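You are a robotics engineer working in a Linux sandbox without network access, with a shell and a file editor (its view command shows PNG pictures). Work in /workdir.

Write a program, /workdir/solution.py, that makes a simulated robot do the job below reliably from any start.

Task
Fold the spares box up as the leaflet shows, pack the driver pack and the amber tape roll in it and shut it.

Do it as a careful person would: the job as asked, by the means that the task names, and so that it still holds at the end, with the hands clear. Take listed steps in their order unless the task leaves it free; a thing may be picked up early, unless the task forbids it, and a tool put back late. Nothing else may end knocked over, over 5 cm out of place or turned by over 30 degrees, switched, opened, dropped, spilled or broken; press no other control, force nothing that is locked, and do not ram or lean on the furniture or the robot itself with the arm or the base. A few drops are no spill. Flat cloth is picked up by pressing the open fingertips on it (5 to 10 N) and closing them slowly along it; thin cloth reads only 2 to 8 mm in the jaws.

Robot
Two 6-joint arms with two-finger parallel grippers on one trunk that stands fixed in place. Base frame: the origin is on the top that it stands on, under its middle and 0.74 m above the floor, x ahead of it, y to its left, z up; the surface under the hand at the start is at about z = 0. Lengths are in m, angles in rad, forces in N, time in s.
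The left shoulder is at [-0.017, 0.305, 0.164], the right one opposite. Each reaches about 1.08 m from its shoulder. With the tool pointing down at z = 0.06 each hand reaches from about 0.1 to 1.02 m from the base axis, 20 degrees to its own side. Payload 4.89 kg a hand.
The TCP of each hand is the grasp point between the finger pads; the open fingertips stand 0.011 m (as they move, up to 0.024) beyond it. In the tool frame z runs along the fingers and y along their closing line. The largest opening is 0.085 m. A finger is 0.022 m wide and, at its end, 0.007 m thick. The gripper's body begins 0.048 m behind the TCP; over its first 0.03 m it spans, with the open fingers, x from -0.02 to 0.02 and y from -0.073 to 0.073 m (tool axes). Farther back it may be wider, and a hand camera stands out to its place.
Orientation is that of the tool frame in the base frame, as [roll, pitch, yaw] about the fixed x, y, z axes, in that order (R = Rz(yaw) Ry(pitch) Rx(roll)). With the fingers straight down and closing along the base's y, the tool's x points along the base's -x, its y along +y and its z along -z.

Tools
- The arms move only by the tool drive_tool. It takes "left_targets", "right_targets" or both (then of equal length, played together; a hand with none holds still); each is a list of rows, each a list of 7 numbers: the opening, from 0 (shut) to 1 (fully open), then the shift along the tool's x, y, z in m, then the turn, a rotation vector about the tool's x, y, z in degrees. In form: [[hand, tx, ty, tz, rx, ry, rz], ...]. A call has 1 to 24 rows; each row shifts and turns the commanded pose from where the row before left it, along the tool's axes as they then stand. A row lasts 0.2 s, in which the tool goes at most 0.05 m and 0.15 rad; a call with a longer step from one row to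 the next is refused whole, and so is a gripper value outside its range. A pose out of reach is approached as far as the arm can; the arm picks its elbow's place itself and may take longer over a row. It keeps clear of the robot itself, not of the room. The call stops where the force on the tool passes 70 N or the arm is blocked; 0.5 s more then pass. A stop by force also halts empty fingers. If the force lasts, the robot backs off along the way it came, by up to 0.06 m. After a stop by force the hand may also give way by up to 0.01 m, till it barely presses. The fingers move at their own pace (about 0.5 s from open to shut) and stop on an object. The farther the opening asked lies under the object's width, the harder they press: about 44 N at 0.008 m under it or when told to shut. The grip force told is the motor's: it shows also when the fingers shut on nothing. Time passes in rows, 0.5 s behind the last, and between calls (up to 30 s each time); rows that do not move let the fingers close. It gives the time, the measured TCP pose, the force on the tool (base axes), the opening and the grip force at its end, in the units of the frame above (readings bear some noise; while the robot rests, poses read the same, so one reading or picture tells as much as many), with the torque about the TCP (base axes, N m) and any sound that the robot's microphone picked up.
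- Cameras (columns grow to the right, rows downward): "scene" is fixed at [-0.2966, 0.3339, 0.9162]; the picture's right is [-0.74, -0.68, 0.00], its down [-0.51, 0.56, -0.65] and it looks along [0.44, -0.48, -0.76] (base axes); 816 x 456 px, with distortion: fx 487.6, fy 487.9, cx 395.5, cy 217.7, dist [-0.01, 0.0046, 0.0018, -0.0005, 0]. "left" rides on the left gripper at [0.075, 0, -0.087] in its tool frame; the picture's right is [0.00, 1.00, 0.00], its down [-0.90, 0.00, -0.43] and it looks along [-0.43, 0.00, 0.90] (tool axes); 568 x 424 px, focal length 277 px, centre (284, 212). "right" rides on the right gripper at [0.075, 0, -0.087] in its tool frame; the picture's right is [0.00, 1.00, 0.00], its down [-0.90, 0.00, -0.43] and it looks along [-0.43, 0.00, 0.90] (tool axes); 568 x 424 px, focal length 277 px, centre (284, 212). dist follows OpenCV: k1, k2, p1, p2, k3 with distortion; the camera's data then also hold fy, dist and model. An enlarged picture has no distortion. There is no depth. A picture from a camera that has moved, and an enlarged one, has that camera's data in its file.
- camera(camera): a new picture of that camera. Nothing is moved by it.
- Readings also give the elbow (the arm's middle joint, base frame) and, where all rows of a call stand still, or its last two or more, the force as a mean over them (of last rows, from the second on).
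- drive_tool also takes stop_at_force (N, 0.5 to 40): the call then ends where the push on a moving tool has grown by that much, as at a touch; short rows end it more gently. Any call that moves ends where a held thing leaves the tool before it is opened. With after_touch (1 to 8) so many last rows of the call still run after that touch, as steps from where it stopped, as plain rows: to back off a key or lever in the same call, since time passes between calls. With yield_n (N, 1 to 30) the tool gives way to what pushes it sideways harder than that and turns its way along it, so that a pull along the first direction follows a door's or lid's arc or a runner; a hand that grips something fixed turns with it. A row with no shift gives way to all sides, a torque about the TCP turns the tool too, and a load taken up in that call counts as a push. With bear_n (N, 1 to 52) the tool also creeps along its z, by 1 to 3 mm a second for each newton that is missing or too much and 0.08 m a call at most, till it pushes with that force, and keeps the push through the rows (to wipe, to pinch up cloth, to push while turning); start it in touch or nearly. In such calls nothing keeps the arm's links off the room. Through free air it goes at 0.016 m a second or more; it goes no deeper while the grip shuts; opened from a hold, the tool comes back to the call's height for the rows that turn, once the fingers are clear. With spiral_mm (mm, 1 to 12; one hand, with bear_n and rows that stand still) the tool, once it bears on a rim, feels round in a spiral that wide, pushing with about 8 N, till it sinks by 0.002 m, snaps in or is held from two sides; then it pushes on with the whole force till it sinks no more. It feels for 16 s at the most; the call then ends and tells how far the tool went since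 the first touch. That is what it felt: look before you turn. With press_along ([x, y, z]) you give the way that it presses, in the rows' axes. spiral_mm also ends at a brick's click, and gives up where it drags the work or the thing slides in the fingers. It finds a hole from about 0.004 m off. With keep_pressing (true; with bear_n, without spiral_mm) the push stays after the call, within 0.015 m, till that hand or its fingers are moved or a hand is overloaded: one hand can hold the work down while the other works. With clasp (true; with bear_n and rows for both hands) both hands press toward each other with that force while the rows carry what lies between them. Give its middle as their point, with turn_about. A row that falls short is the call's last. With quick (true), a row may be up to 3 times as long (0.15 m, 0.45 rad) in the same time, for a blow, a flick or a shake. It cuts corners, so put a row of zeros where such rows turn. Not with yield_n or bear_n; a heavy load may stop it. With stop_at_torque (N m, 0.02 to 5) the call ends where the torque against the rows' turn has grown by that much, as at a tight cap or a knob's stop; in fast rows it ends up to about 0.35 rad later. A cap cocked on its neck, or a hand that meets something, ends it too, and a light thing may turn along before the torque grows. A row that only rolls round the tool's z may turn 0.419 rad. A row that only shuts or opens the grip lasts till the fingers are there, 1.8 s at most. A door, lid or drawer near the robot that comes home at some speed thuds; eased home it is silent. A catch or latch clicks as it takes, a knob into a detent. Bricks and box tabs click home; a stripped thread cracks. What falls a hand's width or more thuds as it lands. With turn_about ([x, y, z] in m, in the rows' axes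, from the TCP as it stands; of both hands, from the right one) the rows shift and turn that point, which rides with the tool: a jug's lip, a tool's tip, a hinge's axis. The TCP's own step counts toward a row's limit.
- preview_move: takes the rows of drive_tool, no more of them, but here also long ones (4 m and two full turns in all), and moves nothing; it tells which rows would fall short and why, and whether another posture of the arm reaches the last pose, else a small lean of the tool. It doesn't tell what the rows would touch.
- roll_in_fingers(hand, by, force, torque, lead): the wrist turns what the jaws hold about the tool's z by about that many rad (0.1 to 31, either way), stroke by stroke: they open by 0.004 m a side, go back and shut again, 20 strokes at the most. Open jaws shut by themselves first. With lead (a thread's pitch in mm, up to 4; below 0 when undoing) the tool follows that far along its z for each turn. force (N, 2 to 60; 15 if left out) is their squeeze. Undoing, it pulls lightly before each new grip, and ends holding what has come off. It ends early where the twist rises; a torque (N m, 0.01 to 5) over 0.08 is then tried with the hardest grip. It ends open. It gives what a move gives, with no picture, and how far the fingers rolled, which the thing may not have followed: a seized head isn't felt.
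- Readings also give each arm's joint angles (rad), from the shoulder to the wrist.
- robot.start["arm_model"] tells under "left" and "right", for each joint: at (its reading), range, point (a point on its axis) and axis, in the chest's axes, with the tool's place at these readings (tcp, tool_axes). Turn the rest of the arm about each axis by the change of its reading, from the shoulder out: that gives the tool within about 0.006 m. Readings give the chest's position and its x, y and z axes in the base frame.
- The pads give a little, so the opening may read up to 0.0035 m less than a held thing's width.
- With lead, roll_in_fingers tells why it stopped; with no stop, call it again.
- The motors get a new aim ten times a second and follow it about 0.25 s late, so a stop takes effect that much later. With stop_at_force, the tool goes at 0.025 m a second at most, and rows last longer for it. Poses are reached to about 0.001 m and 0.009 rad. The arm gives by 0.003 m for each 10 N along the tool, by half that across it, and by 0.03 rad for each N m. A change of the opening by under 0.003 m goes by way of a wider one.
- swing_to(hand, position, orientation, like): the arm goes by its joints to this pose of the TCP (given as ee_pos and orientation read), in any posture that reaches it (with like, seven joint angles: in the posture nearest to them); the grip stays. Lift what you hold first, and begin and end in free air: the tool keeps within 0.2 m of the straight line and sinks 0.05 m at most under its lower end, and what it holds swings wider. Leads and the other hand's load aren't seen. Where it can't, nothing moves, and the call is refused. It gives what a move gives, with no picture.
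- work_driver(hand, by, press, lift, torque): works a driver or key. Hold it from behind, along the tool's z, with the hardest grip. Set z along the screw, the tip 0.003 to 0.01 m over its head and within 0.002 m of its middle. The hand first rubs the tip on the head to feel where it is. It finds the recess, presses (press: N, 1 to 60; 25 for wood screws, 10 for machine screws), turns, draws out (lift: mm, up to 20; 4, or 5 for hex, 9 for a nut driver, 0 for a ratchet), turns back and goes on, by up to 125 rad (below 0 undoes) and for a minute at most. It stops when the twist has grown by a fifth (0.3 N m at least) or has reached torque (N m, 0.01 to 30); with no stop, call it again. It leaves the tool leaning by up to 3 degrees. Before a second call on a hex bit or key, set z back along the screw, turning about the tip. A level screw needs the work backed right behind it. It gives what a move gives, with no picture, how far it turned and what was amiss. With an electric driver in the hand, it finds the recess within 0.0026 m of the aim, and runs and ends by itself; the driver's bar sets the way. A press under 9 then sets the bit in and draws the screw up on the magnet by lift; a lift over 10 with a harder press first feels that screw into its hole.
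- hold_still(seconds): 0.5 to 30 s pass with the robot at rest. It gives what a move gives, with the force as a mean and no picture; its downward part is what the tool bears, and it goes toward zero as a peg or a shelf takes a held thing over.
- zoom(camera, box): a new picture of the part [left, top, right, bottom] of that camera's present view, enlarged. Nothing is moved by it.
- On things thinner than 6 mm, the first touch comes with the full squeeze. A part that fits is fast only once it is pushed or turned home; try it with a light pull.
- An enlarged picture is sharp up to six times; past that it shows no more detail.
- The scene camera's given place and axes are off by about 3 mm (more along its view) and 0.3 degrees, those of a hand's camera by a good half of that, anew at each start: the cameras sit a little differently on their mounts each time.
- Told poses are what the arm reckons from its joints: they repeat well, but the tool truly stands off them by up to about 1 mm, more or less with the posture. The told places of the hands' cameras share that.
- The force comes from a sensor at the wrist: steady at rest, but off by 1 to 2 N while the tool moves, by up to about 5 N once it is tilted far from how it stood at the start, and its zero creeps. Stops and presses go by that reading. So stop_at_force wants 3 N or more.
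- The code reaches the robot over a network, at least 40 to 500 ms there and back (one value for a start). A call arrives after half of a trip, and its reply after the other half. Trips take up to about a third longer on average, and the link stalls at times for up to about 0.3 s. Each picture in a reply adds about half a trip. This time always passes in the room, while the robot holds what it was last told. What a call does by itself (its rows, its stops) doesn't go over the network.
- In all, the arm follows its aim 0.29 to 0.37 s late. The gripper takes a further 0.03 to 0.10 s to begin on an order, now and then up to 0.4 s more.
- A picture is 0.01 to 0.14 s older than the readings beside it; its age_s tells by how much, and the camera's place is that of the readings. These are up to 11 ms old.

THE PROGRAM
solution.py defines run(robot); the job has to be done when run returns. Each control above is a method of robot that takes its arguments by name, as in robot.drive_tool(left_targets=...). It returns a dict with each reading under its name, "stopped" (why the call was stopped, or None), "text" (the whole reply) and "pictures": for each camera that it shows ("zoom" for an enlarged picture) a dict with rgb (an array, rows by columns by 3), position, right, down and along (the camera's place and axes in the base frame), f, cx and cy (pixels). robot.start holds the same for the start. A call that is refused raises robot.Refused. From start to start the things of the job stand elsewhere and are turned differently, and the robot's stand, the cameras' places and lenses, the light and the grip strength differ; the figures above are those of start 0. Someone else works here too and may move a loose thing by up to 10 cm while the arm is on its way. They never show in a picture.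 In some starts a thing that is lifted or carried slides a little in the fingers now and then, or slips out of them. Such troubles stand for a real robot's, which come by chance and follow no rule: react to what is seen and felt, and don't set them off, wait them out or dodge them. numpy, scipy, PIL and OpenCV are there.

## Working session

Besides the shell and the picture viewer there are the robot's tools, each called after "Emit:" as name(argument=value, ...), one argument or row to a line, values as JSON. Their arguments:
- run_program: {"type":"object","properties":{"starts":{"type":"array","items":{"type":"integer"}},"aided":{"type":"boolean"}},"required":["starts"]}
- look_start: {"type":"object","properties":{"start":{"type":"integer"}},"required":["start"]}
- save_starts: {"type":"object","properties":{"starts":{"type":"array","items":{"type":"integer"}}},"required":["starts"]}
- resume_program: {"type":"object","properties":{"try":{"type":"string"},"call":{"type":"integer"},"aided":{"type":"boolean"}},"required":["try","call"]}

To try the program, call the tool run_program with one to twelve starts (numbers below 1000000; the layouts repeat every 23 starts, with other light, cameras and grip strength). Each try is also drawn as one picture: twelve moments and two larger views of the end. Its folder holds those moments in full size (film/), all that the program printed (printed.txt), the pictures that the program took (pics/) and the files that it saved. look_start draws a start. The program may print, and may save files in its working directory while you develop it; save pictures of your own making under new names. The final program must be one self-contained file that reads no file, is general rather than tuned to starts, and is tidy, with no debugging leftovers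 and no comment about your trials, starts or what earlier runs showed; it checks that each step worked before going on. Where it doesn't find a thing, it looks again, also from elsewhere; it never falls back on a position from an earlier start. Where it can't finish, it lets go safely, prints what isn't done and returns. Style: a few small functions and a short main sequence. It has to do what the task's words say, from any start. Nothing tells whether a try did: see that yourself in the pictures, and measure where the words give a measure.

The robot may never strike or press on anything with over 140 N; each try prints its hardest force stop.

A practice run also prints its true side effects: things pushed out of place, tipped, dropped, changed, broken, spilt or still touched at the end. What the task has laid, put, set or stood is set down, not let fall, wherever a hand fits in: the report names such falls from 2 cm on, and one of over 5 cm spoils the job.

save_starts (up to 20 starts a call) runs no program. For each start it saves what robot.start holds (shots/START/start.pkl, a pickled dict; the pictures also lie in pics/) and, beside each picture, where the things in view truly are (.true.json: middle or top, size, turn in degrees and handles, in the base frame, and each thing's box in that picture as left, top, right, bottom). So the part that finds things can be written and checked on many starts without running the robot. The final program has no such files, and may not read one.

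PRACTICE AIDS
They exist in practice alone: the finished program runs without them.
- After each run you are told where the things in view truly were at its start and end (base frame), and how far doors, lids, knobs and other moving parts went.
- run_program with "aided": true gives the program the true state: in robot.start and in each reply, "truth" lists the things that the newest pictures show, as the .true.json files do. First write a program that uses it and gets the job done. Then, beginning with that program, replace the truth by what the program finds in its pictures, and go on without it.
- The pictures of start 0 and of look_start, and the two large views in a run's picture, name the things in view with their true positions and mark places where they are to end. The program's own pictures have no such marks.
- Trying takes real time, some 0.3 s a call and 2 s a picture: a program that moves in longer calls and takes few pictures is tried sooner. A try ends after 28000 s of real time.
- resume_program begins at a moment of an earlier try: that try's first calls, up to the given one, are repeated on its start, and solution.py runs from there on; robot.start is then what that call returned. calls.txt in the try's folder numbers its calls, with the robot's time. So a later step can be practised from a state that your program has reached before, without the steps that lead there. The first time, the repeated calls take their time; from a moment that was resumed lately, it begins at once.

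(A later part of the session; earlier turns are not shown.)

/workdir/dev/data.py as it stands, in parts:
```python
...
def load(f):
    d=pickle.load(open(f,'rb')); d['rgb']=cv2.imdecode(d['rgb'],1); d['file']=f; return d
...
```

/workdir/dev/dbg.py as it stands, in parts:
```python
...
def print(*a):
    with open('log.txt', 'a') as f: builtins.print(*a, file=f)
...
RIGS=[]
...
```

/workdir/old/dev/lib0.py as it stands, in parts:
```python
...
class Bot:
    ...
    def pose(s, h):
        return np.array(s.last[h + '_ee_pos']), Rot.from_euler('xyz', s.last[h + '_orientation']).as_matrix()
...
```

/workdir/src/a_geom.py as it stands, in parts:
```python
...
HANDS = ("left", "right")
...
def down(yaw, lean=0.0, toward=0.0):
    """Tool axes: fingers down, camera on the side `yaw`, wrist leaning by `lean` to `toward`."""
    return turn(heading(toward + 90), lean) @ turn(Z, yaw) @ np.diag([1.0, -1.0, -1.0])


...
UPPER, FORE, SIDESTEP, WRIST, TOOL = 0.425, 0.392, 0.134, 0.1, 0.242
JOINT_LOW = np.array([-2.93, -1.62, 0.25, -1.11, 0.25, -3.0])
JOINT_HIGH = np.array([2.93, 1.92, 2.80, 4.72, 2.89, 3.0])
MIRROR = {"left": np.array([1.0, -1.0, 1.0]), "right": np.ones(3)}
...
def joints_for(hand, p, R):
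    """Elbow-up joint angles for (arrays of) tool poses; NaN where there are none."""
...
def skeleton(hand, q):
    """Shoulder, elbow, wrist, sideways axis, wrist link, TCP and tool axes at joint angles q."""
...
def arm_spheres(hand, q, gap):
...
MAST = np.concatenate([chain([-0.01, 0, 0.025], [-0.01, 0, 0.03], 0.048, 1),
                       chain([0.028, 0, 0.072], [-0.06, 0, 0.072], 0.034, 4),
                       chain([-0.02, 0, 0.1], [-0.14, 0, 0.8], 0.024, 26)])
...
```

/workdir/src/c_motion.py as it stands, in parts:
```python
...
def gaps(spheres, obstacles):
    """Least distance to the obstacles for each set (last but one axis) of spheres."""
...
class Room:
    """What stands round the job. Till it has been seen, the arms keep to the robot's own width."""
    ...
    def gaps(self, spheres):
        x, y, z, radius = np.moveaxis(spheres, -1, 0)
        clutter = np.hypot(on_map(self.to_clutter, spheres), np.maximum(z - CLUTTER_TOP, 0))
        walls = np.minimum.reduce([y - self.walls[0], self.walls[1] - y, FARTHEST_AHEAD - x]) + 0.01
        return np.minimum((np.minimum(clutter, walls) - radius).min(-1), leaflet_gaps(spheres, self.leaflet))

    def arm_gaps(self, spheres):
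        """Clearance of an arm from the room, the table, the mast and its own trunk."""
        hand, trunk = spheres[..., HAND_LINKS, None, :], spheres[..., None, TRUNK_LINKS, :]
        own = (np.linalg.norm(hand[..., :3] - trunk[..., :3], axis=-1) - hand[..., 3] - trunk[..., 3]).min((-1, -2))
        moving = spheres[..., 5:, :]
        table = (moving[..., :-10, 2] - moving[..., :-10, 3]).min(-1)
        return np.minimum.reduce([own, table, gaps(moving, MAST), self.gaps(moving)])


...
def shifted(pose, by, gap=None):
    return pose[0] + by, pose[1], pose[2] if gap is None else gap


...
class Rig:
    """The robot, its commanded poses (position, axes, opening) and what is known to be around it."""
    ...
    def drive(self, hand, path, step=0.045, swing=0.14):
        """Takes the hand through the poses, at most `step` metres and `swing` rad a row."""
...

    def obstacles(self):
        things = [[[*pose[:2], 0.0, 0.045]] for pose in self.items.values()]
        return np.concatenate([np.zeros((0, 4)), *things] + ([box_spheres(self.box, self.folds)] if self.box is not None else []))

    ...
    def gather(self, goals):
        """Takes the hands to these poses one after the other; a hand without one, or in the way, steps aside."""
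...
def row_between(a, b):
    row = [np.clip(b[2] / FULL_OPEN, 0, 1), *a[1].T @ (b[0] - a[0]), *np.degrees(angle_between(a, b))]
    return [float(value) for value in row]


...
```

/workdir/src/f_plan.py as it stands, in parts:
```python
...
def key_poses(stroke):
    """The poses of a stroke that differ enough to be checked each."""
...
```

```bash
cd /workdir && cat src/f_plan.py src/g_job.py
```

```text
# ---------------------------------------------------------------- planning

# step -> (how far its panel is overbent, where it then rests, seconds that it is held to set)
BENDS = {"side": (149, 85, 28), "front ear": (143, 82, 12), "back ear": (155, 90, 12), "wing": (162, 93, 12),
         "flap": (134, 68, 0.5)}
LOCKED = {"side-": 89.3, "side+": 89.3, "front ear-": 90, "front ear+": 90, "front": 89.5, "rim": 90, "inner": 89}
SHUT = {"back": 89, "lid": 91, "flap": 90}
STAGES = [["side-", "side+"], ["front ear-", "front ear+", "back ear-", "back ear+"], ["hook"], ["tuck"],
          ["wing-", "wing+", "flap"], ["loosen"], ["shut"]]
ROOMY, SNUG, TIGHT = 0.024, 0.017, 0.012
WORK_RADIUS = 0.66


def in_base(box, poses):
    spin = turn(Z, box[2])
    return [(spin @ p + [box[0], box[1], 0.0], spin @ R, gap) for p, R, gap in poses]


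def after(step, folds):
    """The shape that a step is to leave."""
    if step.rstrip("+-") in BENDS:
        return {**folds, step: BENDS[step.rstrip("+-")][1]}
    return {**folds, **{"hook": {"front": 25, "rim": 55, "inner": 2}, "tuck": LOCKED, "loosen": {"back": 10},
                        "shut": SHUT, "home": SHUT}[step]}


def ways_to(step, folds, more=0.0):
    """The strokes for the working hand and those for the helping hand."""
    kind, side = step.rstrip("+-"), 1 if step.endswith("+") else -1
    if kind == "shut":
        return list(lid_strokes()), list(guide_strokes())
    if kind in ("hook", "tuck", "loosen"):
        strokes = {"hook": hook_strokes, "tuck": tuck_strokes, "loosen": loosen_strokes}[kind]()
        spots = [(0, -0.01)] if kind == "loosen" else [(0, 0.045), (0, 0.115)]
        return list(strokes), list(hold_strokes(spots, folds))
    upto = min(BENDS[kind][0] + more, 172)
    end = -1 if kind == "front ear" else 1
    spots = {"side": [(-side * 0.05, -0.025), (-side * 0.05, 0.025)], "flap": [(0, 0.15), (0, 0.12)],
             "wing": [(-side * 0.045, 0.18), (-side * 0.045, 0.25)]}.get(kind, [(-side * 0.03, -end * 0.04), (0, -end * 0.115)])
    strokes = (ear_strokes if "ear" in kind else fold_strokes)(step, folds, upto, BENDS[kind][2])
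    return list(strokes), list(hold_strokes(spots, folds, {**folds, step: upto}))


class Choice:
    """Strokes to choose from, with their key poses stacked for checking them all at once."""

    def __init__(self, strokes):
        self.strokes = strokes
        keys = [key_poses(stroke) for stroke in strokes]
        count = max(map(len, keys), default=0)
        keys = [poses + poses[-1:] * (count - len(poses)) for poses in keys]
        self.places, self.axes = (np.array([[pose[i] for pose in poses] for poses in keys]) for i in (0, 1))
        self.gap = max((pose[2] for poses in keys for pose in poses), default=0.0)

    def check(self, hand, box, room):
        """Of the strokes in reach: their numbers, first joint angles, spheres and clearance."""
        q = joints_for(hand, place(box, self.places), turn(Z, box[2]) @ self.axes)
        usable = np.flatnonzero(abs(q[..., 5] - q[:, :1, 5]).max(1) < np.pi)
        spheres = arm_spheres(hand, q[usable], self.gap)
        return usable, q[usable, 0], spheres, room.arm_gaps(spheres).min(-1)


def key_poses(stroke):
    """The poses of a stroke that differ enough to be checked each."""
    keys = []
    for pose in (pose for leg, _ in stroke for pose in leg):
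        ends = np.r_[pose[0], pose[0] - TOOL * pose[1][:, 2]]
        if all(np.linalg.norm(ends - kept) > 0.04 for kept, _ in keys):
            keys.append((ends, pose))
    return [pose for _, pose in keys]


def pair_up(rig, box, works, helps, enough=None):
    """The clearest pairing of a working and a helping stroke: (clearance, working hand, its stroke, the other's).
    With `enough`, the first one that is so clear."""
    best, best_score = (-1.0, None, None, None), -1.0
    for hand in HANDS:
        numbers, starts, spheres, clear = works.check(hand, box, rig.room)
        if not (clear >= (enough or TIGHT)).any():
            continue
        mates, mate_starts, mate_spheres, mate_clear = helps.check(other(hand), box, rig.room)
        mate_effort = abs(mate_starts - rig.joints(other(hand))).sum(1)
        for i in np.flatnonzero(clear >= (enough or TIGHT)):
            cost = 0.0012 * (mate_effort + abs(starts[i] - rig.joints(hand)).sum())
            limit = np.minimum(mate_clear, min(clear[i], ROOMY))
            hopeful = np.flatnonzero((limit >= (enough or TIGHT)) & (limit - cost > best_score))
            for pose in spheres[i, ::-1]:
                limit[hopeful] = np.minimum(limit[hopeful], gaps(mate_spheres[hopeful], pose).min(-1))
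                hopeful = hopeful[limit[hopeful] >= (enough or TIGHT)]
            for j in hopeful:
                if limit[j] - cost[j] > best_score:
                    best, best_score = (limit[j], hand, works.strokes[numbers[i]], helps.strokes[mates[j]]), limit[j] - cost[j]
            if enough and best[1]:
                return best
    return best


def rehearsal():
    """For each step: the strokes of both hands and the card that stands or sweeps above the table."""
    folds, steps = {}, {}
    for stage in STAGES:
        for step in stage:
            shape = folds
            for sibling in stage:
                shape = shape if sibling == step else after(sibling, shape)
            moving = {"hook": "front", "tuck": "front", "loosen": "back", "shut": "back"}.get(step, step)
            swept = [box_spheres((0, 0, 0), {**shape, moving: a}, 0.03, 0.003) for a in (10, 45, 90)]
            steps[step] = (*map(Choice, ways_to(step, shape)), np.concatenate(swept))
        folds = after(step, shape)
    return steps


STEPS = rehearsal()


def moved(box, spheres):
    return np.c_[place(box, spheres[:, :3]), spheres[:, 3]]


def card_room(rig, box, card):
    """How clear the card's spheres are of the room, the robot's feet and the table's edge, with the box here."""
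    card = moved(box, card)
    return min(on_map(rig.room.to_edge, box) - 0.05, gaps(card[card[:, 2] > CARD], FEET), rig.room.gaps(card),
               WORK_RADIUS - np.hypot(card[:, 0], card[:, 1]).max())


def step_fits(rig, box, step, enough):
    works, helps, swept = STEPS[step]
    pressed = PANELS["lid" if step.rstrip("+-") in ("wing", "flap") else "floor"][3]
    return (on_map(rig.room.to_edge, place(box, pressed)).min() > enough - TIGHT and card_room(rig, box, swept) > enough - 0.006
            and pair_up(rig, box, works, helps, enough)[1] is not None)


def steps_that_fit(rig, box, stages, enough):
    """How many of the steps to come can be done with the box here."""
    count = 0
    for stage in stages:
        fit = sum(step_fits(rig, box, step, enough) for step in stage)
        count += fit
        if fit < len(stage):
            break
    return count


def slides(rig, stages, turning):
    """Ways (lists of places) along which the box could slide, those to the most useful places first."""
    card, weight = box_spheres((0, 0, 0), rig.folds, 0.04, 0), np.array([1, 1, 0.003])
    places, rooms, parents = rig.box[None], [min(card_room(rig, rig.box, card), TIGHT)], [0]
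    for _ in range(2500 if turning else 700):
        wish = rig.random.uniform([0.08, -0.3, rig.box[2] - 90 * turning], [0.42, 0.3, rig.box[2] + 90 * turning])
        apart = np.linalg.norm((places - wish) * weight, axis=1)
        near = apart.argmin()
        new = places[near] + (wish - places[near]) * min(0.02 / apart[near], 1)
        room = min(card_room(rig, new, card), TIGHT)
        if room >= rooms[near]:
            places, rooms, parents = np.vstack([places, new]), rooms + [room], parents + [near]
    effort = np.linalg.norm((places - rig.box) * weight, axis=1)
    for enough in (ROOMY, SNUG):
        found = []
        for i in np.argsort(effort * rig.random.uniform(0.02, 1, len(places))):
            count = steps_that_fit(rig, places[i], stages, enough)
            found += [(count - 5 * effort[i], i)] if count else []
            if len(found) == 100:
                break
        for _, i in sorted(found, reverse=True):
            way = [i]
            while way[0]:
                way.insert(0, parents[way[0]])
            yield straightened(places[way], weight, lambda box: card_room(rig, box, card) >= TIGHT)


def straightened(way, weight, is_clear):
    """The way with its detours cut, in even steps."""
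    result, i = [way[0]], 0
    while i < len(way) - 1:
        for j in range(len(way) - 1, i, -1):
            leg = np.linspace(way[i], way[j], 2 + int(np.linalg.norm((way[j] - way[i]) * weight) / 0.02))[1:]
            if j == i + 1 or all(map(is_clear, leg)):
                break
        result, i = result + list(leg), j
    return np.array(result)


def solo(rig, strokes, way):
    """The hand and stroke that stay clearest with the box at each place of the way: (clearance, hand, stroke)."""
    choice, options = Choice(strokes), []
    for hand in HANDS:
        clear, joints = np.full((len(way), len(strokes)), -1.0), np.zeros((len(way), len(strokes), 6))
        mate = arm_spheres(other(hand), joints_for(other(hand), *ASIDE[other(hand)][:2]), 0.0)
        for row, angles, box in zip(clear, joints, way):
            usable, q, spheres, room = choice.check(hand, box, rig.room)
            row[usable], angles[usable] = np.minimum(room, gaps(spheres, mate).min(-1)), q
        clear = np.where(abs(np.diff(joints[..., 5], axis=0)).max(0, initial=0) < 2, clear.min(0), -1.0)
        score = np.minimum(clear, 0.04) - 0.002 * abs(joints[0] - rig.joints(hand)).sum(1)
        options.append((score.max(), clear[score.argmax()], hand, strokes[score.argmax()]))
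    return max(options, key=lambda option: option[0])[1:]


def viewpoints(hand):
    """Poses to look from: places, axes, joint angles and the arm's spheres."""
    grid = np.array(list(itertools.product(np.arange(0.08, 0.5, 0.06), np.arange(-0.72, 0.35, 0.07), (0.25, 0.36), range(0, 360, 45))))
    places, axes = grid[:, :3] * MIRROR[hand], np.array([down(yaw) for yaw in grid[:, 3]])
    q = joints_for(hand, places, axes)
    usable = ~np.isnan(q).any(1)
    return places[usable], axes[usable], q[usable], arm_spheres(hand, q[usable], 0.0)


VIEWPOINTS = {hand: viewpoints(hand) for hand in HANDS}


def watch_poses(rig, points, whim=0.0):
    """For both hands, poses that together show the points from near by; `whim` mixes chance in."""
    sides = []
    for hand in HANDS:
        places, axes, q, spheres = VIEWPOINTS[hand]
        eyes = places + axes @ CAMERA_PLACE
        rays = (points - eyes[:, None]) @ axes @ CAMERA_AXES.T
        u, v = rays[..., 0] / rays[..., 2], rays[..., 1] / rays[..., 2]
        sight = ((abs(u) < 0.92) & (abs(v) < 0.68) & ~behind_fingers(u, v + 0.05, 0.0)) / np.linalg.norm(rays, axis=-1) ** 0.5
        cost = 0.02 * abs(q - rig.joints(hand)).max(1) + whim * rig.random.random(len(q))
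        best = np.argsort(cost - sight.mean(1) + 9 * (rig.room.arm_gaps(spheres) < 0.03))[:250]
        best = best[rig.room.arm_gaps(spheres[best]) >= 0.03]
        free = [~screened(eyes[i], points, np.r_[FEET, spheres[i, TRUNK_LINKS]]) for i in best]
        sides.append((best, sight[best] * free, cost[best]))
    (lefts, a, cost_a), (rights, b, cost_b) = sides
    score = (np.maximum(a[:, None], b) + 0.3 * np.minimum(a[:, None], b)).mean(-1) - cost_a[:, None] - cost_b
    for i, j in zip(*np.unravel_index(np.argsort(-score, axis=None), score.shape)):
        picks = dict(zip(HANDS, (lefts[i], rights[j])))
        if gaps(*(VIEWPOINTS[hand][3][k] for hand, k in picks.items())) > 0.04:
            return {hand: (VIEWPOINTS[hand][0][k], VIEWPOINTS[hand][1][k], 0.0) for hand, k in picks.items()}
    return ASIDE


# ---------------------------------------------------------------- looking

def look(rig):
    """Brings both cameras over the box and measures its place and its folds."""
    rig.gather(watch_poses(rig, box_spheres(rig.box, rig.folds, 0.1, 0)[:, :3]))
    return see_box(rig, [snap(rig, hand) for hand in HANDS])


# ---------------------------------------------------------------- the loose things

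def start_of(frame, stroke):
    return in_base(frame, stroke[0][0])[0]


def perform(rig, hand, frame, legs):
    for poses, amount in legs:
        if poses:
            rig.drive(hand, in_base(frame, poses), amount)
        else:
            rig.wait(amount)


def plan_carry(rig, name, targets):
    """How to take a thing to the first target that allows it: hand, stroke, and its frames at both ends."""
    things = rig.obstacles(but=name)
    spins = range(0, 180, 30) if name == ROLL else [0]
    for enough, target, lean in itertools.product((ROOMY, 0.006), targets, (0, 15, 30)):
        options = []
        for spin, flip in itertools.product(spins, (0, 180)):
            ends = [rig.items[name] + [0, 0, spin], np.add(target, [0, 0, flip])]
            strokes = [stroke for stroke in grip_strokes(SIZES[name][1], lean) if all(
                gaps(hand_spheres(in_base(end, leg[0])), things).min() > 0 for end, leg in zip(ends, stroke[::2]))]
            options += [(*solo(rig, strokes, ends), *ends)] if strokes else []
        best = max(options, key=lambda option: min(option[0], 0.04), default=[-1])
        if best[0] >= enough:
            return best[1:]
    raise Failed(f"the {name} can't be reached")


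def carry(rig, name, targets):
    """Picks a thing up and sets it down at one of the targets; tells whether it stayed in the hand."""
    hand, stroke, source, target = plan_carry(rig, name, targets)
    rig.gather({hand: start_of(source, stroke)})
    return True


# ---------------------------------------------------------------- the box

def slide_box(rig, stages):
    """Slides the box to where both hands can work on it."""
    handles = list(handle_strokes(rig.folds))
    strokes = handles or list(hold_strokes([(0, 0.05), (0.05, 0), (-0.05, 0), (0, -0.05), (0, 0.2)], rig.folds))
    for way in slides(rig, stages, bool(handles)):
        clear, hand, stroke = solo(rig, strokes, way)
        if clear > TIGHT:
            break
    else:
        raise Failed("there is no room to fold the box")
    rig.gather({hand: start_of(rig.box, stroke)})
    perform(rig, hand, rig.box, stroke[:2])
    rig.drive(hand, [in_base(box, stroke[1][0])[-1] for box in way], 0.02, 0.06)
    rig.box = way[-1]
    perform(rig, hand, rig.box, stroke[2:])


def fold(rig, step, more):
    """One hand holds the box while the other folds."""
    _, hand, stroke, hold = pair_up(rig, rig.box, *map(Choice, ways_to(step, rig.folds, more)))
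    helper = other(hand)
    rig.gather({hand: start_of(rig.box, stroke), helper: start_of(rig.box, hold)})
    confirm(rig, step)
    if step == "shut":
        turns = [(hand, stroke[:3]), (helper, hold[2:4]), (hand, stroke[3:4]), (helper, hold[4:5]),
                 (hand, stroke[4:5]), (helper, hold[5:]), (hand, stroke[5:])]
    else:
        turns = [(hand, stroke), (helper, hold[2:])]
    perform(rig, helper, rig.box, hold[:2])
    rig.holder = helper
    for mover, legs in turns:
        perform(rig, mover, rig.box, legs)
        rig.holder = None
    rig.folds = after(step, rig.folds)
```

```bash
cd /workdir && for f in dev/b dev/l dev/dbg.py dev/stub.py dev/t1.py dev/t2.py dev/zz.py dev/fake.py dev/data.py dev/lay.py dev/m.py dev/s1.py; do echo "=== $f"; cat $f; done; ls runs | tail -20; ls old
```

```text
=== dev/b
#!/bin/bash
cd /workdir; cat src/*.py dev/dbg.py $(for x in "$@"; do echo dev/$x.py; done) > solution.py; python3 -m py_compile solution.py
=== dev/l
#!/bin/bash
n=${1:-1}
for d in $(ls -d /workdir/runs/* | sort -t/ -k4 -n | tail -$n); do echo "## $d"; grep -v "^left_\|^right_\|^chest" $d/log.txt | cut -c1-220 | sed -z 's/\n   <>/ |/g'; done
=== dev/dbg.py


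# ---- development aids
import builtins, time, pickle
from PIL import Image
np.set_printoptions(precision=4, suppress=True, linewidth=200)
def print(*a):
    with open('log.txt', 'a') as f: builtins.print(*a, file=f)
TRUTH = {}
NAMES = {'side-':'left side','side+':'right side','front ear-':'left front ear','front ear+':'right front ear','back ear-':'left back ear','back ear+':'right back ear','front':'front wall','rim':'wall top','inner':'inner wall','back':'back wall','lid':'lid','wing-':'left lid wing','wing+':'right lid wing','flap':'lid flap'}
SHORT = dict(zip(NAMES,'S- S+ FE- FE+ BE- BE+ FR RIM IN BK LID W- W+ FL'.split()))
def note(rep):
    for t in TRUTH.values(): t['old']=1
    for t in rep.get('truth') or []: TRUTH[t['name']] = dict(t)
    return rep
def true_folds():
    return {k: TRUTH['spares box '+n]['now'] for k, n in NAMES.items() if 'spares box '+n in TRUTH}
def true_box():
    t = TRUTH['spares box']; return np.array([*t['centre'][:2], t['yaw']])
def true_leaflet():
    t = TRUTH.get('box leaflet')
    return None if t is None else np.array([*place((*t['centre'][:2], t['yaw']), [0, -0.0965, 0])[:2], t['yaw']])
LASTF={}
def peek(rig, cam, tag='', save=None, full=False):
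    rep = note(rig.robot.camera(camera=cam))
    if save: Image.fromarray(rep['pictures'][cam]['rgb']).save(save + '.png')
    if 'spares box' in TRUTH:
        f=true_folds()
        b=tuple(true_box()); print(f'   <{tag}>', *(b if b!=LASTF.get('b') else ()), LASTF.update(b=b) or TRUTH['spares box']['tilt'] or '', ' '.join(f"{SHORT[k]}={v:.0f}{'?' if TRUTH['spares box '+NAMES[k]].get('old') else ''}" for k, v in f.items() if full or abs(v-LASTF.get(k,0)) > 0.9))
        LASTF.update({k:v for k,v in f.items() if full or abs(v-LASTF.get(k,0))>0.9})
    return rep['pictures'][cam]
def closeup(rig, name, pt=(0,0,0.03), size=0.16):
    p=rig.robot.start['pictures'].get('scene') or rig.robot.camera(camera='scene')['pictures']['scene']
    d=place(rig.box,pt)-np.array(p['position']); z=d@p['along']; u=p['cx']+p['f']*(d@p['right'])/z; v=p['cy']+p['f']*(d@p['down'])/z; r=p['f']*size/z
    rep=note(rig.robot.zoom(camera='scene',box=[int(max(0,u-1.3*r)),int(max(0,v-r*.75)),int(min(815,u+1.3*r)),int(min(455,v+r*.75))]))
    Image.fromarray(rep['pictures']['zoom']['rgb']).save(name+'.png')
def show(rig, tag='', hands=HANDS):
    out = f"{tag}"
    Q = turn(Z, -rig.box[2]) if rig.box is not None else np.eye(3); f = lambda v: ','.join(f'{round(x)}' for x in v)
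    for h in hands:
        out += f" e={f(Q @ (rig.measured(h)[0] - rig.aim[h][0]) * 1000)} F={f(Q @ rig.force(h))}"
    extra=[l for l in rig.reading['text'].split('\n') if not l.startswith(('left_','right_','t:','chest','left joints','right joints'))]
    print(out, *extra)
RIGS=[]
NSHOT=[0]
def keep(rig, cam, tag=''):
    rep=note(rig.robot.camera(camera=cam)); pic=dict(rep['pictures'][cam]); out=dict(pic)
    out['rgb']=cv2.imencode('.png',pic['rgb'])[1]; out['cam']=cam; out['tag']=tag
    out['reading']={k:v for k,v in rig.reading.items() if k not in ('pictures','text','truth')}; out['truth']={k:dict(v) for k,v in TRUTH.items()}; out['folds']=dict(rig.folds); out['box']=rig.box
    pickle.dump(out,open(f'p{NSHOT[0]:03d}.pkl','wb')); NSHOT[0]+=1
    return pic
=== dev/stub.py

ROLL, PACK = "amber tape roll", "driver pack"
SIZES = {PACK: (0.072, 0.046, 0.018), ROLL: (0.054, 0.054, 0.016)}
TAG=['']; VERB=[0]
def snap(rig,hand): return keep(rig,hand,TAG[0])
def report(tag,full=False):
    f=true_folds()
    print(f'   <{tag}>', *true_box(), TRUTH['spares box']['tilt'] or '', ' '.join(f"{SHORT[k]}={v:.0f}" for k, v in f.items() if full or abs(v-LASTF.get(k,0)) > 0.9))
    LASTF.update({k:v for k,v in f.items() if full or abs(v-LASTF.get(k,0))>0.9})
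def see_box(rig,views):
    rig.box=true_box(); rig.folds=true_folds(); report(f"look t={rig.reading['t']:.0f}")
def confirm(rig,step):
    for h in HANDS: keep(rig,h,'hover '+step)
_perform=perform
def perform(rig,hand,frame,legs):
    for leg in legs:
        _perform(rig,hand,frame,[leg])
        if VERB[0]:
            show(rig,hand[0]+str(VERB[0]),[hand]); peek(rig,hand,save=f'v{VERB[0]:02d}'); VERB[0]+=1
def begin(robot):
    rig=Rig(robot); note(robot.start); RIGS.append(rig)
    for c in ('scene','left','right'): note(robot.camera(camera=c))
    rig.box=true_box(); rig.room.leaflet=true_leaflet(); rig.folds=true_folds(); rig.room.walls=(-0.85,0.85)
    rig.room.to_edge=MAP[...,0]+0.1; report('begin',True)
    return rig
def upto(rig,first,last,verbose=()):
    flat=sum(STAGES,[]); keepers=flat[flat.index(first):]
    stages=[[s for s in st if s in keepers] for st in STAGES]; stages=[s for s in stages if s]
    while stages and any(last in s for s in stages):
        step=next((s for s in stages[0] if step_fits(rig,rig.box,s,TIGHT+0.001)),None)
        TAG[0]=step or 'slide'; print('##',TAG[0])
        if step:
            VERB[0]=int(step in verbose); fold(rig,step,0); VERB[0]=0; stages[0].remove(step); stages=[s for s in stages if s]
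        else: slide_box(rig,stages); print('goal',rig.box)
        look(rig)
def spy(robot):
    d=robot.drive_tool
    def drive_tool(**k):
        r=d(**k)
        if r['stopped'] or 'heard' in r['text']: print('    !', (r['stopped'] or '')[:70], *[l for l in r['text'].split('\n') if 'heard' in l])
        return r
    robot.drive_tool=drive_tool
_begin=begin
def begin(robot): spy(robot); return _begin(robot)
=== dev/t1.py
def run(robot):
    rig=begin(robot)
    for h in HANDS: rig.drive(h,[shifted(rig.aim[h],(0.38-rig.aim[h][0][2])*Z,0.0)])
    look(rig); upto(rig,'side-','hook',['hook'])
=== dev/t2.py
def run(robot):
    rig=begin(robot)
    upto(rig,'wing-','shut',['loosen','shut'])
    _,hand,stroke=solo(rig,list(home_strokes()),[rig.box])
    rig.gather({hand:start_of(rig.box,stroke)}); VERB[0]=50; perform(rig,hand,rig.box,stroke); TAG[0]='home'; look(rig)
=== dev/zz.py
_run=run
def run(robot):
    import traceback
    try: _run(robot)
    except Exception as e:
        print(traceback.format_exc()[-900:]); r=robot.hold_still(seconds=0.5)
        rig=RIGS[-1]; print(rig.reading['text'])
        for h in HANDS: print(h,'aim',rig.aim[h][0],joints_for(h,*rig.aim[h][:2]))
=== dev/fake.py
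import sys,json,glob,pickle,time,traceback,multiprocessing as mp
exec(open('/workdir/dev/lay.py').read().split("if __name__")[0])
np.set_printoptions(precision=2,suppress=True,linewidth=200)
class Fake:
    class Refused(Exception): pass
    def __init__(s,k):
        d=pickle.load(open(f'/workdir/shots/{k}/start.pkl','rb')); s.t=0; s.calls=0
        s.P={h:(np.array(d[h+'_ee_pos']),Rotation.from_euler('xyz',d[h+'_orientation']).as_matrix(),0.085) for h in HANDS}; s.start=s.rep()
    def rep(s):
        r={'stopped':None,'text':'click','t':s.t}
        for h,(p,R,g) in s.P.items():
            q=joints_for(h,p,R)
            r.update({h+'_ee_pos':p,h+'_orientation':Rotation.from_matrix(R).as_euler('xyz'),h+'_opening':g,h+'_contact_force':[0,0,20],h+'_joint angles':np.insert(q,2,0)})
        return r
    def drive_tool(s,**k):
        for h in HANDS:
            for row in k.get(h+'_targets',[]):
                p,R,g=s.P[h]; s.P[h]=(p+R@row[1:4],R@Rotation.from_rotvec(np.radians(row[4:])).as_matrix(),row[0]*0.085); s.t+=0.2
        s.t+=0.7; s.calls+=1; return s.rep()
    def hold_still(s,seconds): s.t+=seconds; return s.rep()
def make(k):
    l=layout(k); rig=Rig(Fake(k)); rig.box=l['box']; rig.room.leaflet=l['leaflet']; y=l['box'][1]
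    if k in (1,6):
        rig.room.walls=(-1.5,{1:0.535,6:0.78}[k]); rig.room.to_edge={1:0.29,6:0.39}[k]-MAP[...,0]; rig.room.leaflet=np.array({1:(-0.17,-0.25,95),6:(-0.04,0,85)}[k],float)
    else:
        w={12:-0.58,14:-0.58}.get(k,max(y-0.72,-0.92)); rig.room.walls=(w,1.5); rig.room.to_edge=np.minimum(MAP[...,0]+0.1,w+1.42-MAP[...,1])
        rig.room.to_clutter=np.hypot(np.maximum(0.54-MAP[...,0],0),np.maximum(MAP[...,1]-(w+0.3),0))
    for h in HANDS: rig.drive(h,[shifted(rig.aim[h],(0.42-rig.aim[h][0][2])*Z,0.0)])
    return rig,l
def snap(rig,h): pass
def see_box(rig,v): rig.box=rig.box+rig.random.normal(size=3)*[0.001,0.001,0.3]
def confirm(rig,s): pass
def sim(k):
    rig,l=make(k); stages=[list(s) for s in STAGES]; out=f'{k}: {rig.box}'; t=time.time(); step=None
    try:
        look(rig)
        for n in range(25):
            if not stages: break
            step=next((s for s in stages[0] if step_fits(rig,rig.box,s,TIGHT+0.001)),None)
            if step: fold(rig,step,0); stages[0].remove(step); stages=[s for s in stages if s]; out+='.'
            else: slide_box(rig,stages); out+=f' {rig.box}'
            look(rig)
    except Exception as e:
        out+=f' FAIL {step} {e!r} {[f.name for f in traceback.extract_tb(e.__traceback__)][1:]}'
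    print(out,'cpu',round(time.time()-t),'t',round(rig.robot.t),flush=True)
if __name__=='__main__':
    with mp.Pool(2) as p: p.map(sim,[int(a) for a in sys.argv[1:]] or range(23),1)
=== dev/data.py
from lay import *
np.set_printoptions(precision=3,suppress=True,linewidth=200)
def load(f):
    d=pickle.load(open(f,'rb')); d['rgb']=cv2.imdecode(d['rgb'],1); d['file']=f; return d
def pics(run,start='*'): return [load(f) for f in sorted(glob.glob(f'/workdir/runs/{int(run):03d}_start{start}/p*.pkl'))]
def sheet_rgb(ims,c=3,w=None):
    w=w or ims[0].shape[1]; h=int(ims[0].shape[0]*w/ims[0].shape[1])
    sheet([cv2.resize(np.ascontiguousarray(i[:,:,::-1]),(w,h),interpolation=cv2.INTER_AREA) for i in ims],c)
if __name__=='__main__':
    P=pics(sys.argv[1],sys.argv[2]); idx=[int(a) for a in sys.argv[3:]] or range(len(P))
    sheet_rgb([cv2.putText(P[i]['rgb'].copy(),f"{i} {P[i]['tag']}",(5,15),0,0.5,(255,0,0)) for i in idx],3 if len(idx)!=4 else 2,520)
=== dev/lay.py
import sys,json,glob,pickle; sys.path.insert(0,'/workdir')
import numpy as np, cv2
src=''.join(open(f).read() for f in sorted(glob.glob('/workdir/src/*.py'))); exec(compile(src,'src','exec'))
def layout(k):
    T={}
    for f in glob.glob(f'/workdir/shots/{k}/pics/*.true.json'):
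        for t in json.load(open(f))['things']: T[t['name']]=t
    g=lambda n: None if n not in T else np.array([*T[n]['centre'][:2],T[n]['yaw']],float)
    L=g('box leaflet')
    return dict(box=g('spares box'),pack=g('driver pack'),roll=g('amber tape roll'),leaflet=None if L is None else np.array([*place(L,[0,-0.0965,0])[:2],L[2]]),T=T)
S=230
def px(p): return np.round(np.c_[(0.75-np.atleast_2d(p)[:,1])*S,(0.75-np.atleast_2d(p)[:,0])*S]).astype(np.int32)
def draw(l,k='',extra=()):
    im=np.full((int(1.15*S),int(1.5*S),3),255,np.uint8)
    if l['box'] is not None:
        for n in PANELS: cv2.fillPoly(im,[px(place(l['box'],PANELS[n][3]))],(90,140,190) if n!='floor' else (50,100,150))
    for b,c in extra:
        for n in PANELS: cv2.polylines(im,[px(place(b,PANELS[n][3]))],True,c)
    for c,r in (((0.06,0.42),0.075),((0.06,-0.42),0.075),((0,0),0.05)): cv2.circle(im,tuple(px(np.array(c))[0].tolist()),int(r*S),(80,80,80),1)
    if l['leaflet'] is not None: cv2.polylines(im,[px(place(l['leaflet'],[[-.21,0,0],[.21,0,0],[.21,.195,0],[-.21,.195,0]]))],True,(0,0,255))
    if l['pack'] is not None: cv2.fillPoly(im,[px(place(l['pack'],[[-.036,-.023,0],[.036,-.023,0],[.036,.023,0],[-.036,.023,0]]))],(128,128,0))
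    if l['roll'] is not None: cv2.circle(im,tuple(px(l['roll'][:2])[0].tolist()),int(.027*S),(0,140,255),-1)
    cv2.putText(im,str(k),(5,20),0,0.6,(0,0,0)); im[0]=0; im[:,0]=0
    return im
def sheet(ims,c=6):
    ims=list(ims)+[np.zeros_like(ims[0])]*(-len(ims)%c)
    cv2.imwrite('/workdir/tmp/a.png',np.vstack([np.hstack(ims[i:i+c]) for i in range(0,len(ims),c)]))
if __name__=='__main__':
    sheet([draw(layout(k),k) for k in range(23)],5)
=== dev/m.py
#!/usr/bin/env python3
"""montage: m.py [-c cols] [-w width] files... -> tmp/a.png ; names without / are taken from the newest run"""
import sys,glob,os
from PIL import Image, ImageDraw
a=sys.argv[1:]; cols=2; W=None; run=sorted(glob.glob('/workdir/runs/*'),key=lambda p:int(os.path.basename(p).split('_')[0]))[-1]
while a and a[0][0]=='-':
    if a[0]=='-c': cols=int(a[1])
    if a[0]=='-w': W=int(a[1])
    if a[0]=='-r': run=glob.glob(f'/workdir/runs/{int(a[1]):03d}_*')[0]
    a=a[2:]
fs=[]
for x in a:
    fs+=sorted(glob.glob(x if x[0]=='/' else os.path.join(run,x if x.endswith('g') else x+'.png')))
ims=[Image.open(f).convert('RGB') for f in fs]
if W: ims=[i.resize((W,int(i.height*W/i.width)),Image.LANCZOS) for i in ims]
w=max(i.width for i in ims); h=max(i.height for i in ims)
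out=Image.new('RGB',(w*min(cols,len(ims)),h*((len(ims)+cols-1)//cols)))
for k,(i,f) in enumerate(zip(ims,fs)):
    ImageDraw.Draw(i).text((3,3),os.path.basename(os.path.dirname(f))[:14]+' '+os.path.basename(f)[:-4],fill=(255,0,0)); out.paste(i,((k%cols)*w,(k//cols)*h))
out.save('/workdir/tmp/a.png'); print(run,len(fs),out.size)
=== dev/s1.py
def run(robot):
    rig=Rig(robot); RIGS.append(rig); note(robot.start)
    for h in HANDS: rig.drive(h,[shifted(rig.aim[h],(0.42-rig.aim[h][0][2])*Z,0.0)])
    for p,yaw in [((0.2,-0.15,0.45),180),((0.22,-0.2,0.45),-90),((0.38,-0.25,0.45),60)]:
        rig.gather({h:(np.array(p)*MIRROR[h],down(yaw*MIRROR[h][1]),0.0) for h in HANDS})
        for c in ('left','right','scene'): keep(rig,c,'survey')
        s=rig.spheres('left'); print((s[:,1]+s[:,3]).max())
    print(rig.reading['t'])
040_start4
041_start4
042_start4
043_start0
043_start1
044_start0
044_start1
044_start14
044_start21
044_start4
044_start6
045_start4
046_start4
047_start4
048_start4
049_start4
050_start4
051_start4
052_start4
053_start4
dev
src1
```

```bash
cd /workdir/dev && cat > /tmp/q.py <<'E'
from lay import *
np.set_printoptions(precision=3,suppress=True,linewidth=200)
q=np.array([0.863,-0.459,2.776,2.154,1.92,2.0])
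s=arm_spheres('right',q,0.0)
D=cdist(s[:,:3],s[:,:3])-s[:,3]-s[:,3,None]
print(len(s)); print(D[16:,:13].min(1)); print(D[16:,:13].argmin(1)); print(Room().arm_gaps(s)); print(gaps(s[5:],MAST))
E
PYTHONPATH=. python3 /tmp/q.py; ./l 1 | tail -30
```

```text
## /workdir/runs/053_start4
   <begin> 0.25 -0.041 161.0  S-=90 S+=90 BE-=86 BE+=89 FR=90 RIM=94 IN=85 BK=-0 LID=0 W-=0 W+=0 FL=-0
## wing-
solution.py", line 1079, in run
    upto(rig,'wing-','shut',['loosen','shut'])
    ~~~~^^^^^^^^^^^^^^^^^^^^^^^^^^^^^^^^^^^^^^
  File "solution.py", line 1065, in upto
    VERB[0]=int(step in verbose); fold(rig,step,0); VERB[0]=0; stages[0].remove(step); stages=[s for s in stages if s]
                                  ~~~~^^^^^^^^^^^^
  File "solution.py", line 976, in fold
    perform(rig, helper, rig.box, hold[:2])
    ~~~~~~~^^^^^^^^^^^^^^^^^^^^^^^^^^^^^^^^
  File "solution.py", line 1049, in perform
    _perform(rig,hand,frame,[leg])
    ~~~~~~~~^^^^^^^^^^^^^^^^^^^^^^
  File "solution.py", line 917, in perform
    rig.drive(hand, in_base(frame, poses), amount)
    ~~~~~~~~~^^^^^^^^^^^^^^^^^^^^^^^^^^^^^^^^^^^^^
  File "solution.py", line 332, in drive
    raise Failed(f"the {hand} arm was held up ({stop or 'out of reach'})")
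<run_path>.Failed: the right arm was held up (out of reach)

t: 408.7
right hand out of reach, approached as far as the arm can: row 2 (row 2: the arm would meet the robot's body; short by 0.004 m and 0.0 rad)
right joints allow a turn about the tool's z of: [1.047, -5.061]
left aim [ 0.3176 -0.2779  0.1083] [ 1.0361  0.6799  1.2675  1.9475  1.5708 -2.4371]
right aim [ 0.1265 -0.2644  0.0386] [ 0.863  -0.4593  2.7758  2.154   1.9225  2.0063]Traceback (most recent call last):
  File "/tmp/q.py", line 1, in <module>
    from lay import *
  File "/workdir/dev/lay.py", line 2, in <module>
    import numpy as np, cv2
ModuleNotFoundError: No module named 'cv2'
```

```bash
cd /workdir/dev && echo $PYTHONPATH && cp /tmp/q.py q.py && python3 q.py
```

```text
51
[0.032 0.035 0.04  0.047 0.053 0.061 0.049 0.032 0.026 0.031 0.039 0.04  0.026 0.051 0.078 0.121 0.106 0.094 0.083 0.075 0.07  0.086 0.125 0.123 0.071 0.077 0.08  0.075 0.067 0.055 0.083 0.089 0.101
 0.114 0.127]
[12 11 10 10  9  8  2  2  2  2  3  4  5  4  4  4  4  4  3  3  3  3  4  4  3  0  0  0  1  3  0  0  0  1  1]
-0.06931500123842434
0.11384073934277861
```

```bash
cd /workdir/dev && cat > c1.py <<'E'
def run(robot):
    rig=Rig(robot); RIGS.append(rig); rig.room.walls=(-0.85,0.85)
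    for h in HANDS: rig.drive(h,[shifted(rig.aim[h],(0.42-rig.aim[h][0][2])*Z,0.0)])
    rig.gather({'left':(np.array([0.35,0.45,0.42]),down(180),0.0),'right':(np.array([0.3,-0.2,0.3]),down(180),0.0)})
    rng=np.random.default_rng(1); out=[]; h='right'; q0=joints_for(h,*rig.aim[h][:2])
    while len(out)<260:
        p=rng.uniform([0.0,-0.45,0.02],[0.35,0.0,0.16]); R=down(rng.uniform(0,360),rng.choice([0,22,30]),rng.uniform(0,360))
        JOINT_HIGH[2]=3.0; q=joints_for(h,p,R); 
        if np.isnan(q).any(): continue
        s=arm_spheres(h,q,0.0); D=cdist(s[:,:3],s[:,:3])-s[:,3]-s[:,3,None]; own=D[22:,:13].min()
        if not(0.0<own<0.05) or gaps(s[5:],MAST)<0.04: continue
        tcp,axes=skeleton(h,np.linspace(q0,q,20))[5:]; path=[(a,b,0.0) for a,b in zip(tcp,axes)]
        try: t=robot.preview_move(right_targets=[row_between(a,b) for a,b in zip(path,path[1:])])['text']
        except Exception as e: t='EXC '+str(e)
        out.append((q,t))
    pickle.dump(out,open('cal.pkl','wb'))
E
./b c1 zz
```

```text
(no output)
```

Emit:
run_program(
  starts=[4],
  aided=true,
)

```text
start 4: the program ran to its end; ended at 47 s after 264 calls; force stops 0; side effects: none; picture: runs/054_start4/film.png
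truly, at the start (base frame, m): spares box middle [0.248, -0.04, 0.002], turned 160.0 degrees; spares box inside top [0.248, -0.042, 0.003], turned 160.0 degrees; amber tape roll middle [0.004, 0.179, 0.008], turned 50.0 degrees; box leaflet middle [0.564, -0.037, 0.133], turned -85.0 degrees; spares box left front ear middle [0.39, 0.022, 0.002], turned to -0.0 degrees (shut 90.0, open 0.0); spares box left side middle [0.354, -0.079, 0.002], turned to 0.0 degrees (shut 90.0, open 0.0); spares box left back ear middle [0.317, -0.179, 0.002], turned to 0.0 degrees (shut 90.0, open 0.0); spares box front wall middle [0.285, 0.06, 0.002], turned to -0.0 degrees (shut 90.0, open 0.0); spares box wall top middle [0.295, 0.087, 0.002], turned to -0.0 degrees (shut 90.0, open 0.0); spares box inner wall middle [0.305, 0.114, 0.002], turned to -0.0 degrees (shut 90.0, open 0.0); spares box left lid wing middle [0.271, -0.275, 0.002], turned to 0.0 degrees (shut 90.0, open 0.0); spares box back wall middle [0.211, -0.141, 0.002], turned to -0.0 degrees (shut 90.0, open 0.0)
truly, at the end (base frame, m): spares box middle [0.248, -0.04, 0.002], turned 160.0 degrees; driver pack middle [0.224, 0.221, 0.009], turned 68.0 degrees; spares box inside top [0.248, -0.042, 0.003], turned 160.0 degrees; spares box left back ear middle [0.317, -0.179, 0.002], turned to 0.0 degrees (shut 90.0, open 0.0); spares box left lid wing middle [0.271, -0.275, 0.002], turned to 0.0 degrees (shut 90.0, open 0.0); spares box back wall middle [0.211, -0.141, 0.002], turned to -0.0 degrees (shut 90.0, open 0.0); spares box lid middle [0.177, -0.237, 0.002], turned to 0.0 degrees (shut 90.0, open 0.0); spares box left side middle [0.354, -0.079, 0.002], turned to 0.0 degrees (shut 90.0, open 0.0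); spares box lid flap middle [0.143, -0.329, 0.002], turned to 0.0 degrees (shut 90.0, open 0.0); spares box right back ear middle [0.106, -0.102, 0.002], turned to 0.0 degrees (shut 90.0, open 0.0); spares box right lid wing middle [0.08, -0.205, 0.002], turned to 0.0 degrees (shut 90.0, open 0.0); box leaflet middle [0.564, -0.037, 0.133], turned -85.0 degrees; spares box left front ear middle [0.39, 0.022, 0.002], turned to -0.0 degrees (shut 90.0, open 0.0); spares box right side middle [0.143, -0.002, 0.002], turned to 0.0 degrees (shut 90.0, open 0.0); spares box front wall middle [0.285, 0.06, 0.002], turned to -0.0 degrees (shut 90.0, open 0.0); spares box wall top middle [0.295, 0.087, 0.002], turned to -0.0 degrees (shut 90.0, open 0.0)
truly, parts that move: spares box left front ear turns from 90 (shut) to 0 (open) degrees: -0 at the start, -0 to -0 on the way, -0 at the end; spares box left side turns from 90 (shut) to 0 (open) degrees: 0 at the start, 0 to 0 on the way, 0 at the end; spares box left back ear turns from 90 (shut) to 0 (open) degrees: 0 at the start, 0 to 0 on the way, 0 at the end; spares box front wall turns from 90 (shut) to 0 (open) degrees: -0 at the start, -0 to -0 on the way, -0 at the end; spares box wall top turns from 90 (shut) to 0 (open) degrees: -0 at the start, -0 to -0 on the way, -0 at the end; spares box inner wall turns from 90 (shut) to 0 (open) degrees: -0 at the start, -0 to -0 on the way, -0 at the end; spares box left lid wing turns from 90 (shut) to 0 (open) degrees: 0 at the start, 0 to 0 on the way, 0 at the end; spares box back wall turns from 90 (shut) to 0 (open) degrees: -0 at the start, -0 to -0 on the way, -0 at the end
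```

```bash
cd /workdir/dev && cat > q.py <<'E'
from lay import *
import collections,re
np.set_printoptions(precision=3,suppress=True,linewidth=200)
out=pickle.load(open('/workdir/runs/054_start4/cal.pkl','rb'))
print(collections.Counter(re.sub(r'[\d.]+','#',t)[:90] for q,t in out).most_common(6))
rows=[]
for q,t in out:
    s=arm_spheres('right',q,0.0); D=cdist(s[:,:3],s[:,:3])-s[:,3]-s[:,3,None]
    d=D[22:,:13]; i,j=np.unravel_index(d.argmin(),d.shape)
    rows.append((d.min(),i+22,j,q[2],'body' in t and 'row 19' in t, 'body' in t))
rows.sort()
print('bad:',[(round(r[0],3),int(r[1]),int(r[2]),round(r[3],2),r[4]) for r in rows if r[5]][-25:])
print('ok:',[(round(r[0],3),int(r[1]),int(r[2]),round(r[3],2)) for r in rows if not r[5]][:40])
E
python3 q.py | sed 's/np.float64//g'
```

```text
[('every row is in reach', 182), ("right hand would fall short: row # (row #: the arm would meet the robot's body; short by #", 52), ("right hand would fall short: row #, # (row #: the arm would meet the robot's body; short b", 24), ("right hand would fall short: row #, #, # (row #: the arm would meet the robot's body; shor", 2)]
bad: [((0.013), 28, 5, (2.8), True), ((0.013), 50, 4, (2.72), True), ((0.013), 24, 2, (2.8), True), ((0.014), 50, 3, (2.8), True), ((0.014), 38, 3, (2.78), True), ((0.015), 24, 2, (2.8), True), ((0.015), 28, 5, (2.8), True), ((0.015), 45, 3, (2.79), False), ((0.016), 24, 2, (2.8), True), ((0.016), 40, 3, (2.73), True), ((0.016), 50, 4, (2.61), True), ((0.016), 50, 4, (2.79), True), ((0.017), 28, 5, (2.79), True), ((0.018), 28, 5, (2.79), True), ((0.018), 24, 2, (2.79), True), ((0.018), 24, 2, (2.79), True), ((0.019), 50, 4, (2.61), True), ((0.02), 38, 3, (2.78), True), ((0.02), 24, 2, (2.79), True), ((0.02), 28, 5, (2.79), True), ((0.02), 24, 2, (2.79), True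), ((0.022), 24, 2, (2.79), True), ((0.023), 24, 2, (2.78), True), ((0.023), 24, 2, (2.78), True), ((0.025), 24, 2, (2.78), True)]
ok: [((0.0), 45, 3, (2.63)), ((0.003), 44, 3, (2.53)), ((0.004), 48, 3, (2.54)), ((0.006), 38, 3, (2.7)), ((0.007), 50, 3, (2.73)), ((0.008), 50, 3, (2.77)), ((0.009), 45, 4, (2.64)), ((0.009), 50, 4, (2.77)), ((0.009), 50, 3, (2.63)), ((0.014), 40, 4, (2.62)), ((0.014), 38, 3, (2.72)), ((0.015), 28, 4, (2.79)), ((0.015), 45, 4, (2.57)), ((0.016), 28, 4, (2.79)), ((0.017), 49, 2, (2.59)), ((0.017), 40, 4, (2.73)), ((0.017), 38, 4, (2.63)), ((0.018), 40, 4, (2.6)), ((0.018), 38, 4, (2.61)), ((0.018), 28, 5, (2.78)), ((0.019), 38, 4, (2.59)), ((0.019), 28, 4, (2.78)), ((0.019), 38, 2, (2.74)), ((0.02), 28, 5, (2.78)), ((0.02), 45, 4, (2.77)), ((0.021), 28, 5, (2.78)), ((0.021), 38, 4, (2.71)), ((0.021), 40, 4, (2.66)), ((0.021), 28, 5, (2.77)), ((0.021), 28, 5, (2.78)), ((0.022), 28, 5, (2.77)), ((0.022), 45, 3, (2.71)), ((0.022), 38, 4, (2.68)), ((0.023), 28, 5, (2.77)), ((0.023), 38, 3, (2.61)), ((0.023), 45, 4, (2.59)), ((0.024), 38, 3, (2.64)), ((0.024), 28, 5, (2.77)), ((0.024), 45, 4, (2.7)), ((0.024), 24, 2, (2.78))]
```

```bash
cd /workdir && python3 - <<'E'
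import re
p='src/a_geom.py'; s=open(p).read()
s=s.replace("JOINT_HIGH = np.array([2.93, 1.92, 2.80,","JOINT_HIGH = np.array([2.93, 1.92, 2.75,")
open(p,'w').write(s)
p='src/c_motion.py'; s=open(p).read()
s=s.replace("return np.minimum.reduce([own, table,","return np.minimum.reduce([own - 0.011, table,")
s=s.replace('''    def obstacles(self):
        things = [[[*pose[:2], 0.0, 0.045]] for pose in self.items.values()]''','''    def obstacles(self, but=None):
        things = [[[*pose[:2], 0.0, 0.045]] for name, pose in self.items.items() if name != but]''')
open(p,'w').write(s)
p='src/f_plan.py'; s=open(p).read()
old=s[s.index("def key_poses"):s.index("def pair_up")]
new='''def key_poses(stroke):
    """The first pose of a stroke and those others that differ enough to be checked each."""
    poses = [pose for leg, _ in stroke for pose in leg]
    ends = np.array([np.r_[p, p - TOOL * R[:, 2]] for p, R, _ in poses])
    apart, keys = cdist(ends, ends), [0]
    while apart[keys].min(0).max() > 0.035:
        keys.append(apart[keys].min(0).argmax())
    return [poses[i] for i in keys]


'''
s=s.replace(old,new)
open(p,'w').write(s)
E
dev/b stub t2 zz
```

```text
(no output)
```

Emit:
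resume_program(
  try="051_start4",
  call=212,
  aided=true,
)

```text
start 4: the program ran to its end; ended at 527 s after 60 calls; force stops 1, the hardest at 70 N; side effects: spares box back is still touched; picture: runs/055_start4/film.png
truly, at the start (base frame, m): spares box middle [0.248, -0.04, 0.002], turned 160.0 degrees; spares box inside top [0.248, -0.042, 0.003], turned 160.0 degrees; amber tape roll middle [0.004, 0.179, 0.008], turned 50.0 degrees; box leaflet middle [0.564, -0.037, 0.133], turned -85.0 degrees; spares box left front ear middle [0.39, 0.022, 0.002], turned to -0.0 degrees (shut 90.0, open 0.0); spares box left side middle [0.354, -0.079, 0.002], turned to 0.0 degrees (shut 90.0, open 0.0); spares box left back ear middle [0.317, -0.179, 0.002], turned to 0.0 degrees (shut 90.0, open 0.0); spares box front wall middle [0.285, 0.06, 0.002], turned to -0.0 degrees (shut 90.0, open 0.0); spares box wall top middle [0.295, 0.087, 0.002], turned to -0.0 degrees (shut 90.0, open 0.0); spares box inner wall middle [0.305, 0.114, 0.002], turned to -0.0 degrees (shut 90.0, open 0.0); spares box left lid wing middle [0.271, -0.275, 0.002], turned to 0.0 degrees (shut 90.0, open 0.0); spares box back wall middle [0.211, -0.141, 0.002], turned to -0.0 degrees (shut 90.0, open 0.0)
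truly, at the end (base frame, m): spares box middle [0.292, 0.062, 0.002], turned -180.0 degrees; spares box inside top [0.292, 0.06, 0.003], turned -180.0 degrees; amber tape roll middle [0.004, 0.179, 0.008], turned 50.0 degrees; spares box back wall middle [0.292, -0.045, 0.002], turned to -0.0 degrees (shut 90.0, open 0.0); spares box lid flap middle [0.292, -0.245, 0.002], turned to 0.3 degrees (shut 90.0, open 0.0); spares box left back ear middle [0.35, -0.018, 0.027], turned to 86.3 degrees (shut 90.0, open 0.0); spares box right back ear middle [0.234, -0.017, 0.027], turned to 88.7 degrees (shut 90.0, open 0.0); spares box lid middle [0.292, -0.147, 0.002], turned to 0.0 degrees (shut 90.0, open 0.0); spares box left lid wing middle [0.373, -0.151, 0.021], turned to 92.3 degrees (shut 90.0, open 0.0); spares box right lid wing middle [0.211, -0.151, 0.021], turned to 92.3 degrees (shut 90.0, open 0.0); spares box left side middle [0.379, 0.062, 0.027], turned to 89.7 degrees (shut 90.0, open 0.0); spares box right side middle [0.206, 0.062, 0.027], turned to 89.6 degrees (shut 90.0, open 0.0); box leaflet middle [0.564, -0.037, 0.133], turned -85.0 degrees
truly, parts that move: spares box left front ear turns from 90 (shut) to 0 (open) degrees: -0 at the start, -0 to 89.6 on the way, 89.6 at the end; spares box left side turns from 90 (shut) to 0 (open) degrees: 0 at the start, 0 to 89.8 on the way, 89.7 at the end; spares box left back ear turns from 90 (shut) to 0 (open) degrees: 0 at the start, 0 to 86.4 on the way, 86.3 at the end; spares box front wall turns from 90 (shut) to 0 (open) degrees: -0 at the start, -0 to 89.6 on the way, 89.5 at the end; spares box wall top turns from 90 (shut) to 0 (open) degrees: -0 at the start, -0 to 94.1 on the way, 92.8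 at the end; spares box inner wall turns from 90 (shut) to 0 (open) degrees: -0 at the start, -0 to 86.5 on the way, 86.4 at the end; spares box left lid wing turns from 90 (shut) to 0 (open) degrees: 0 at the start, 0 to 154.5 on the way, 92.3 at the end; spares box back wall turns from 90 (shut) to 0 (open) degrees: -0 at the start, -0.1 to 0.3 on the way, -0 at the end
```

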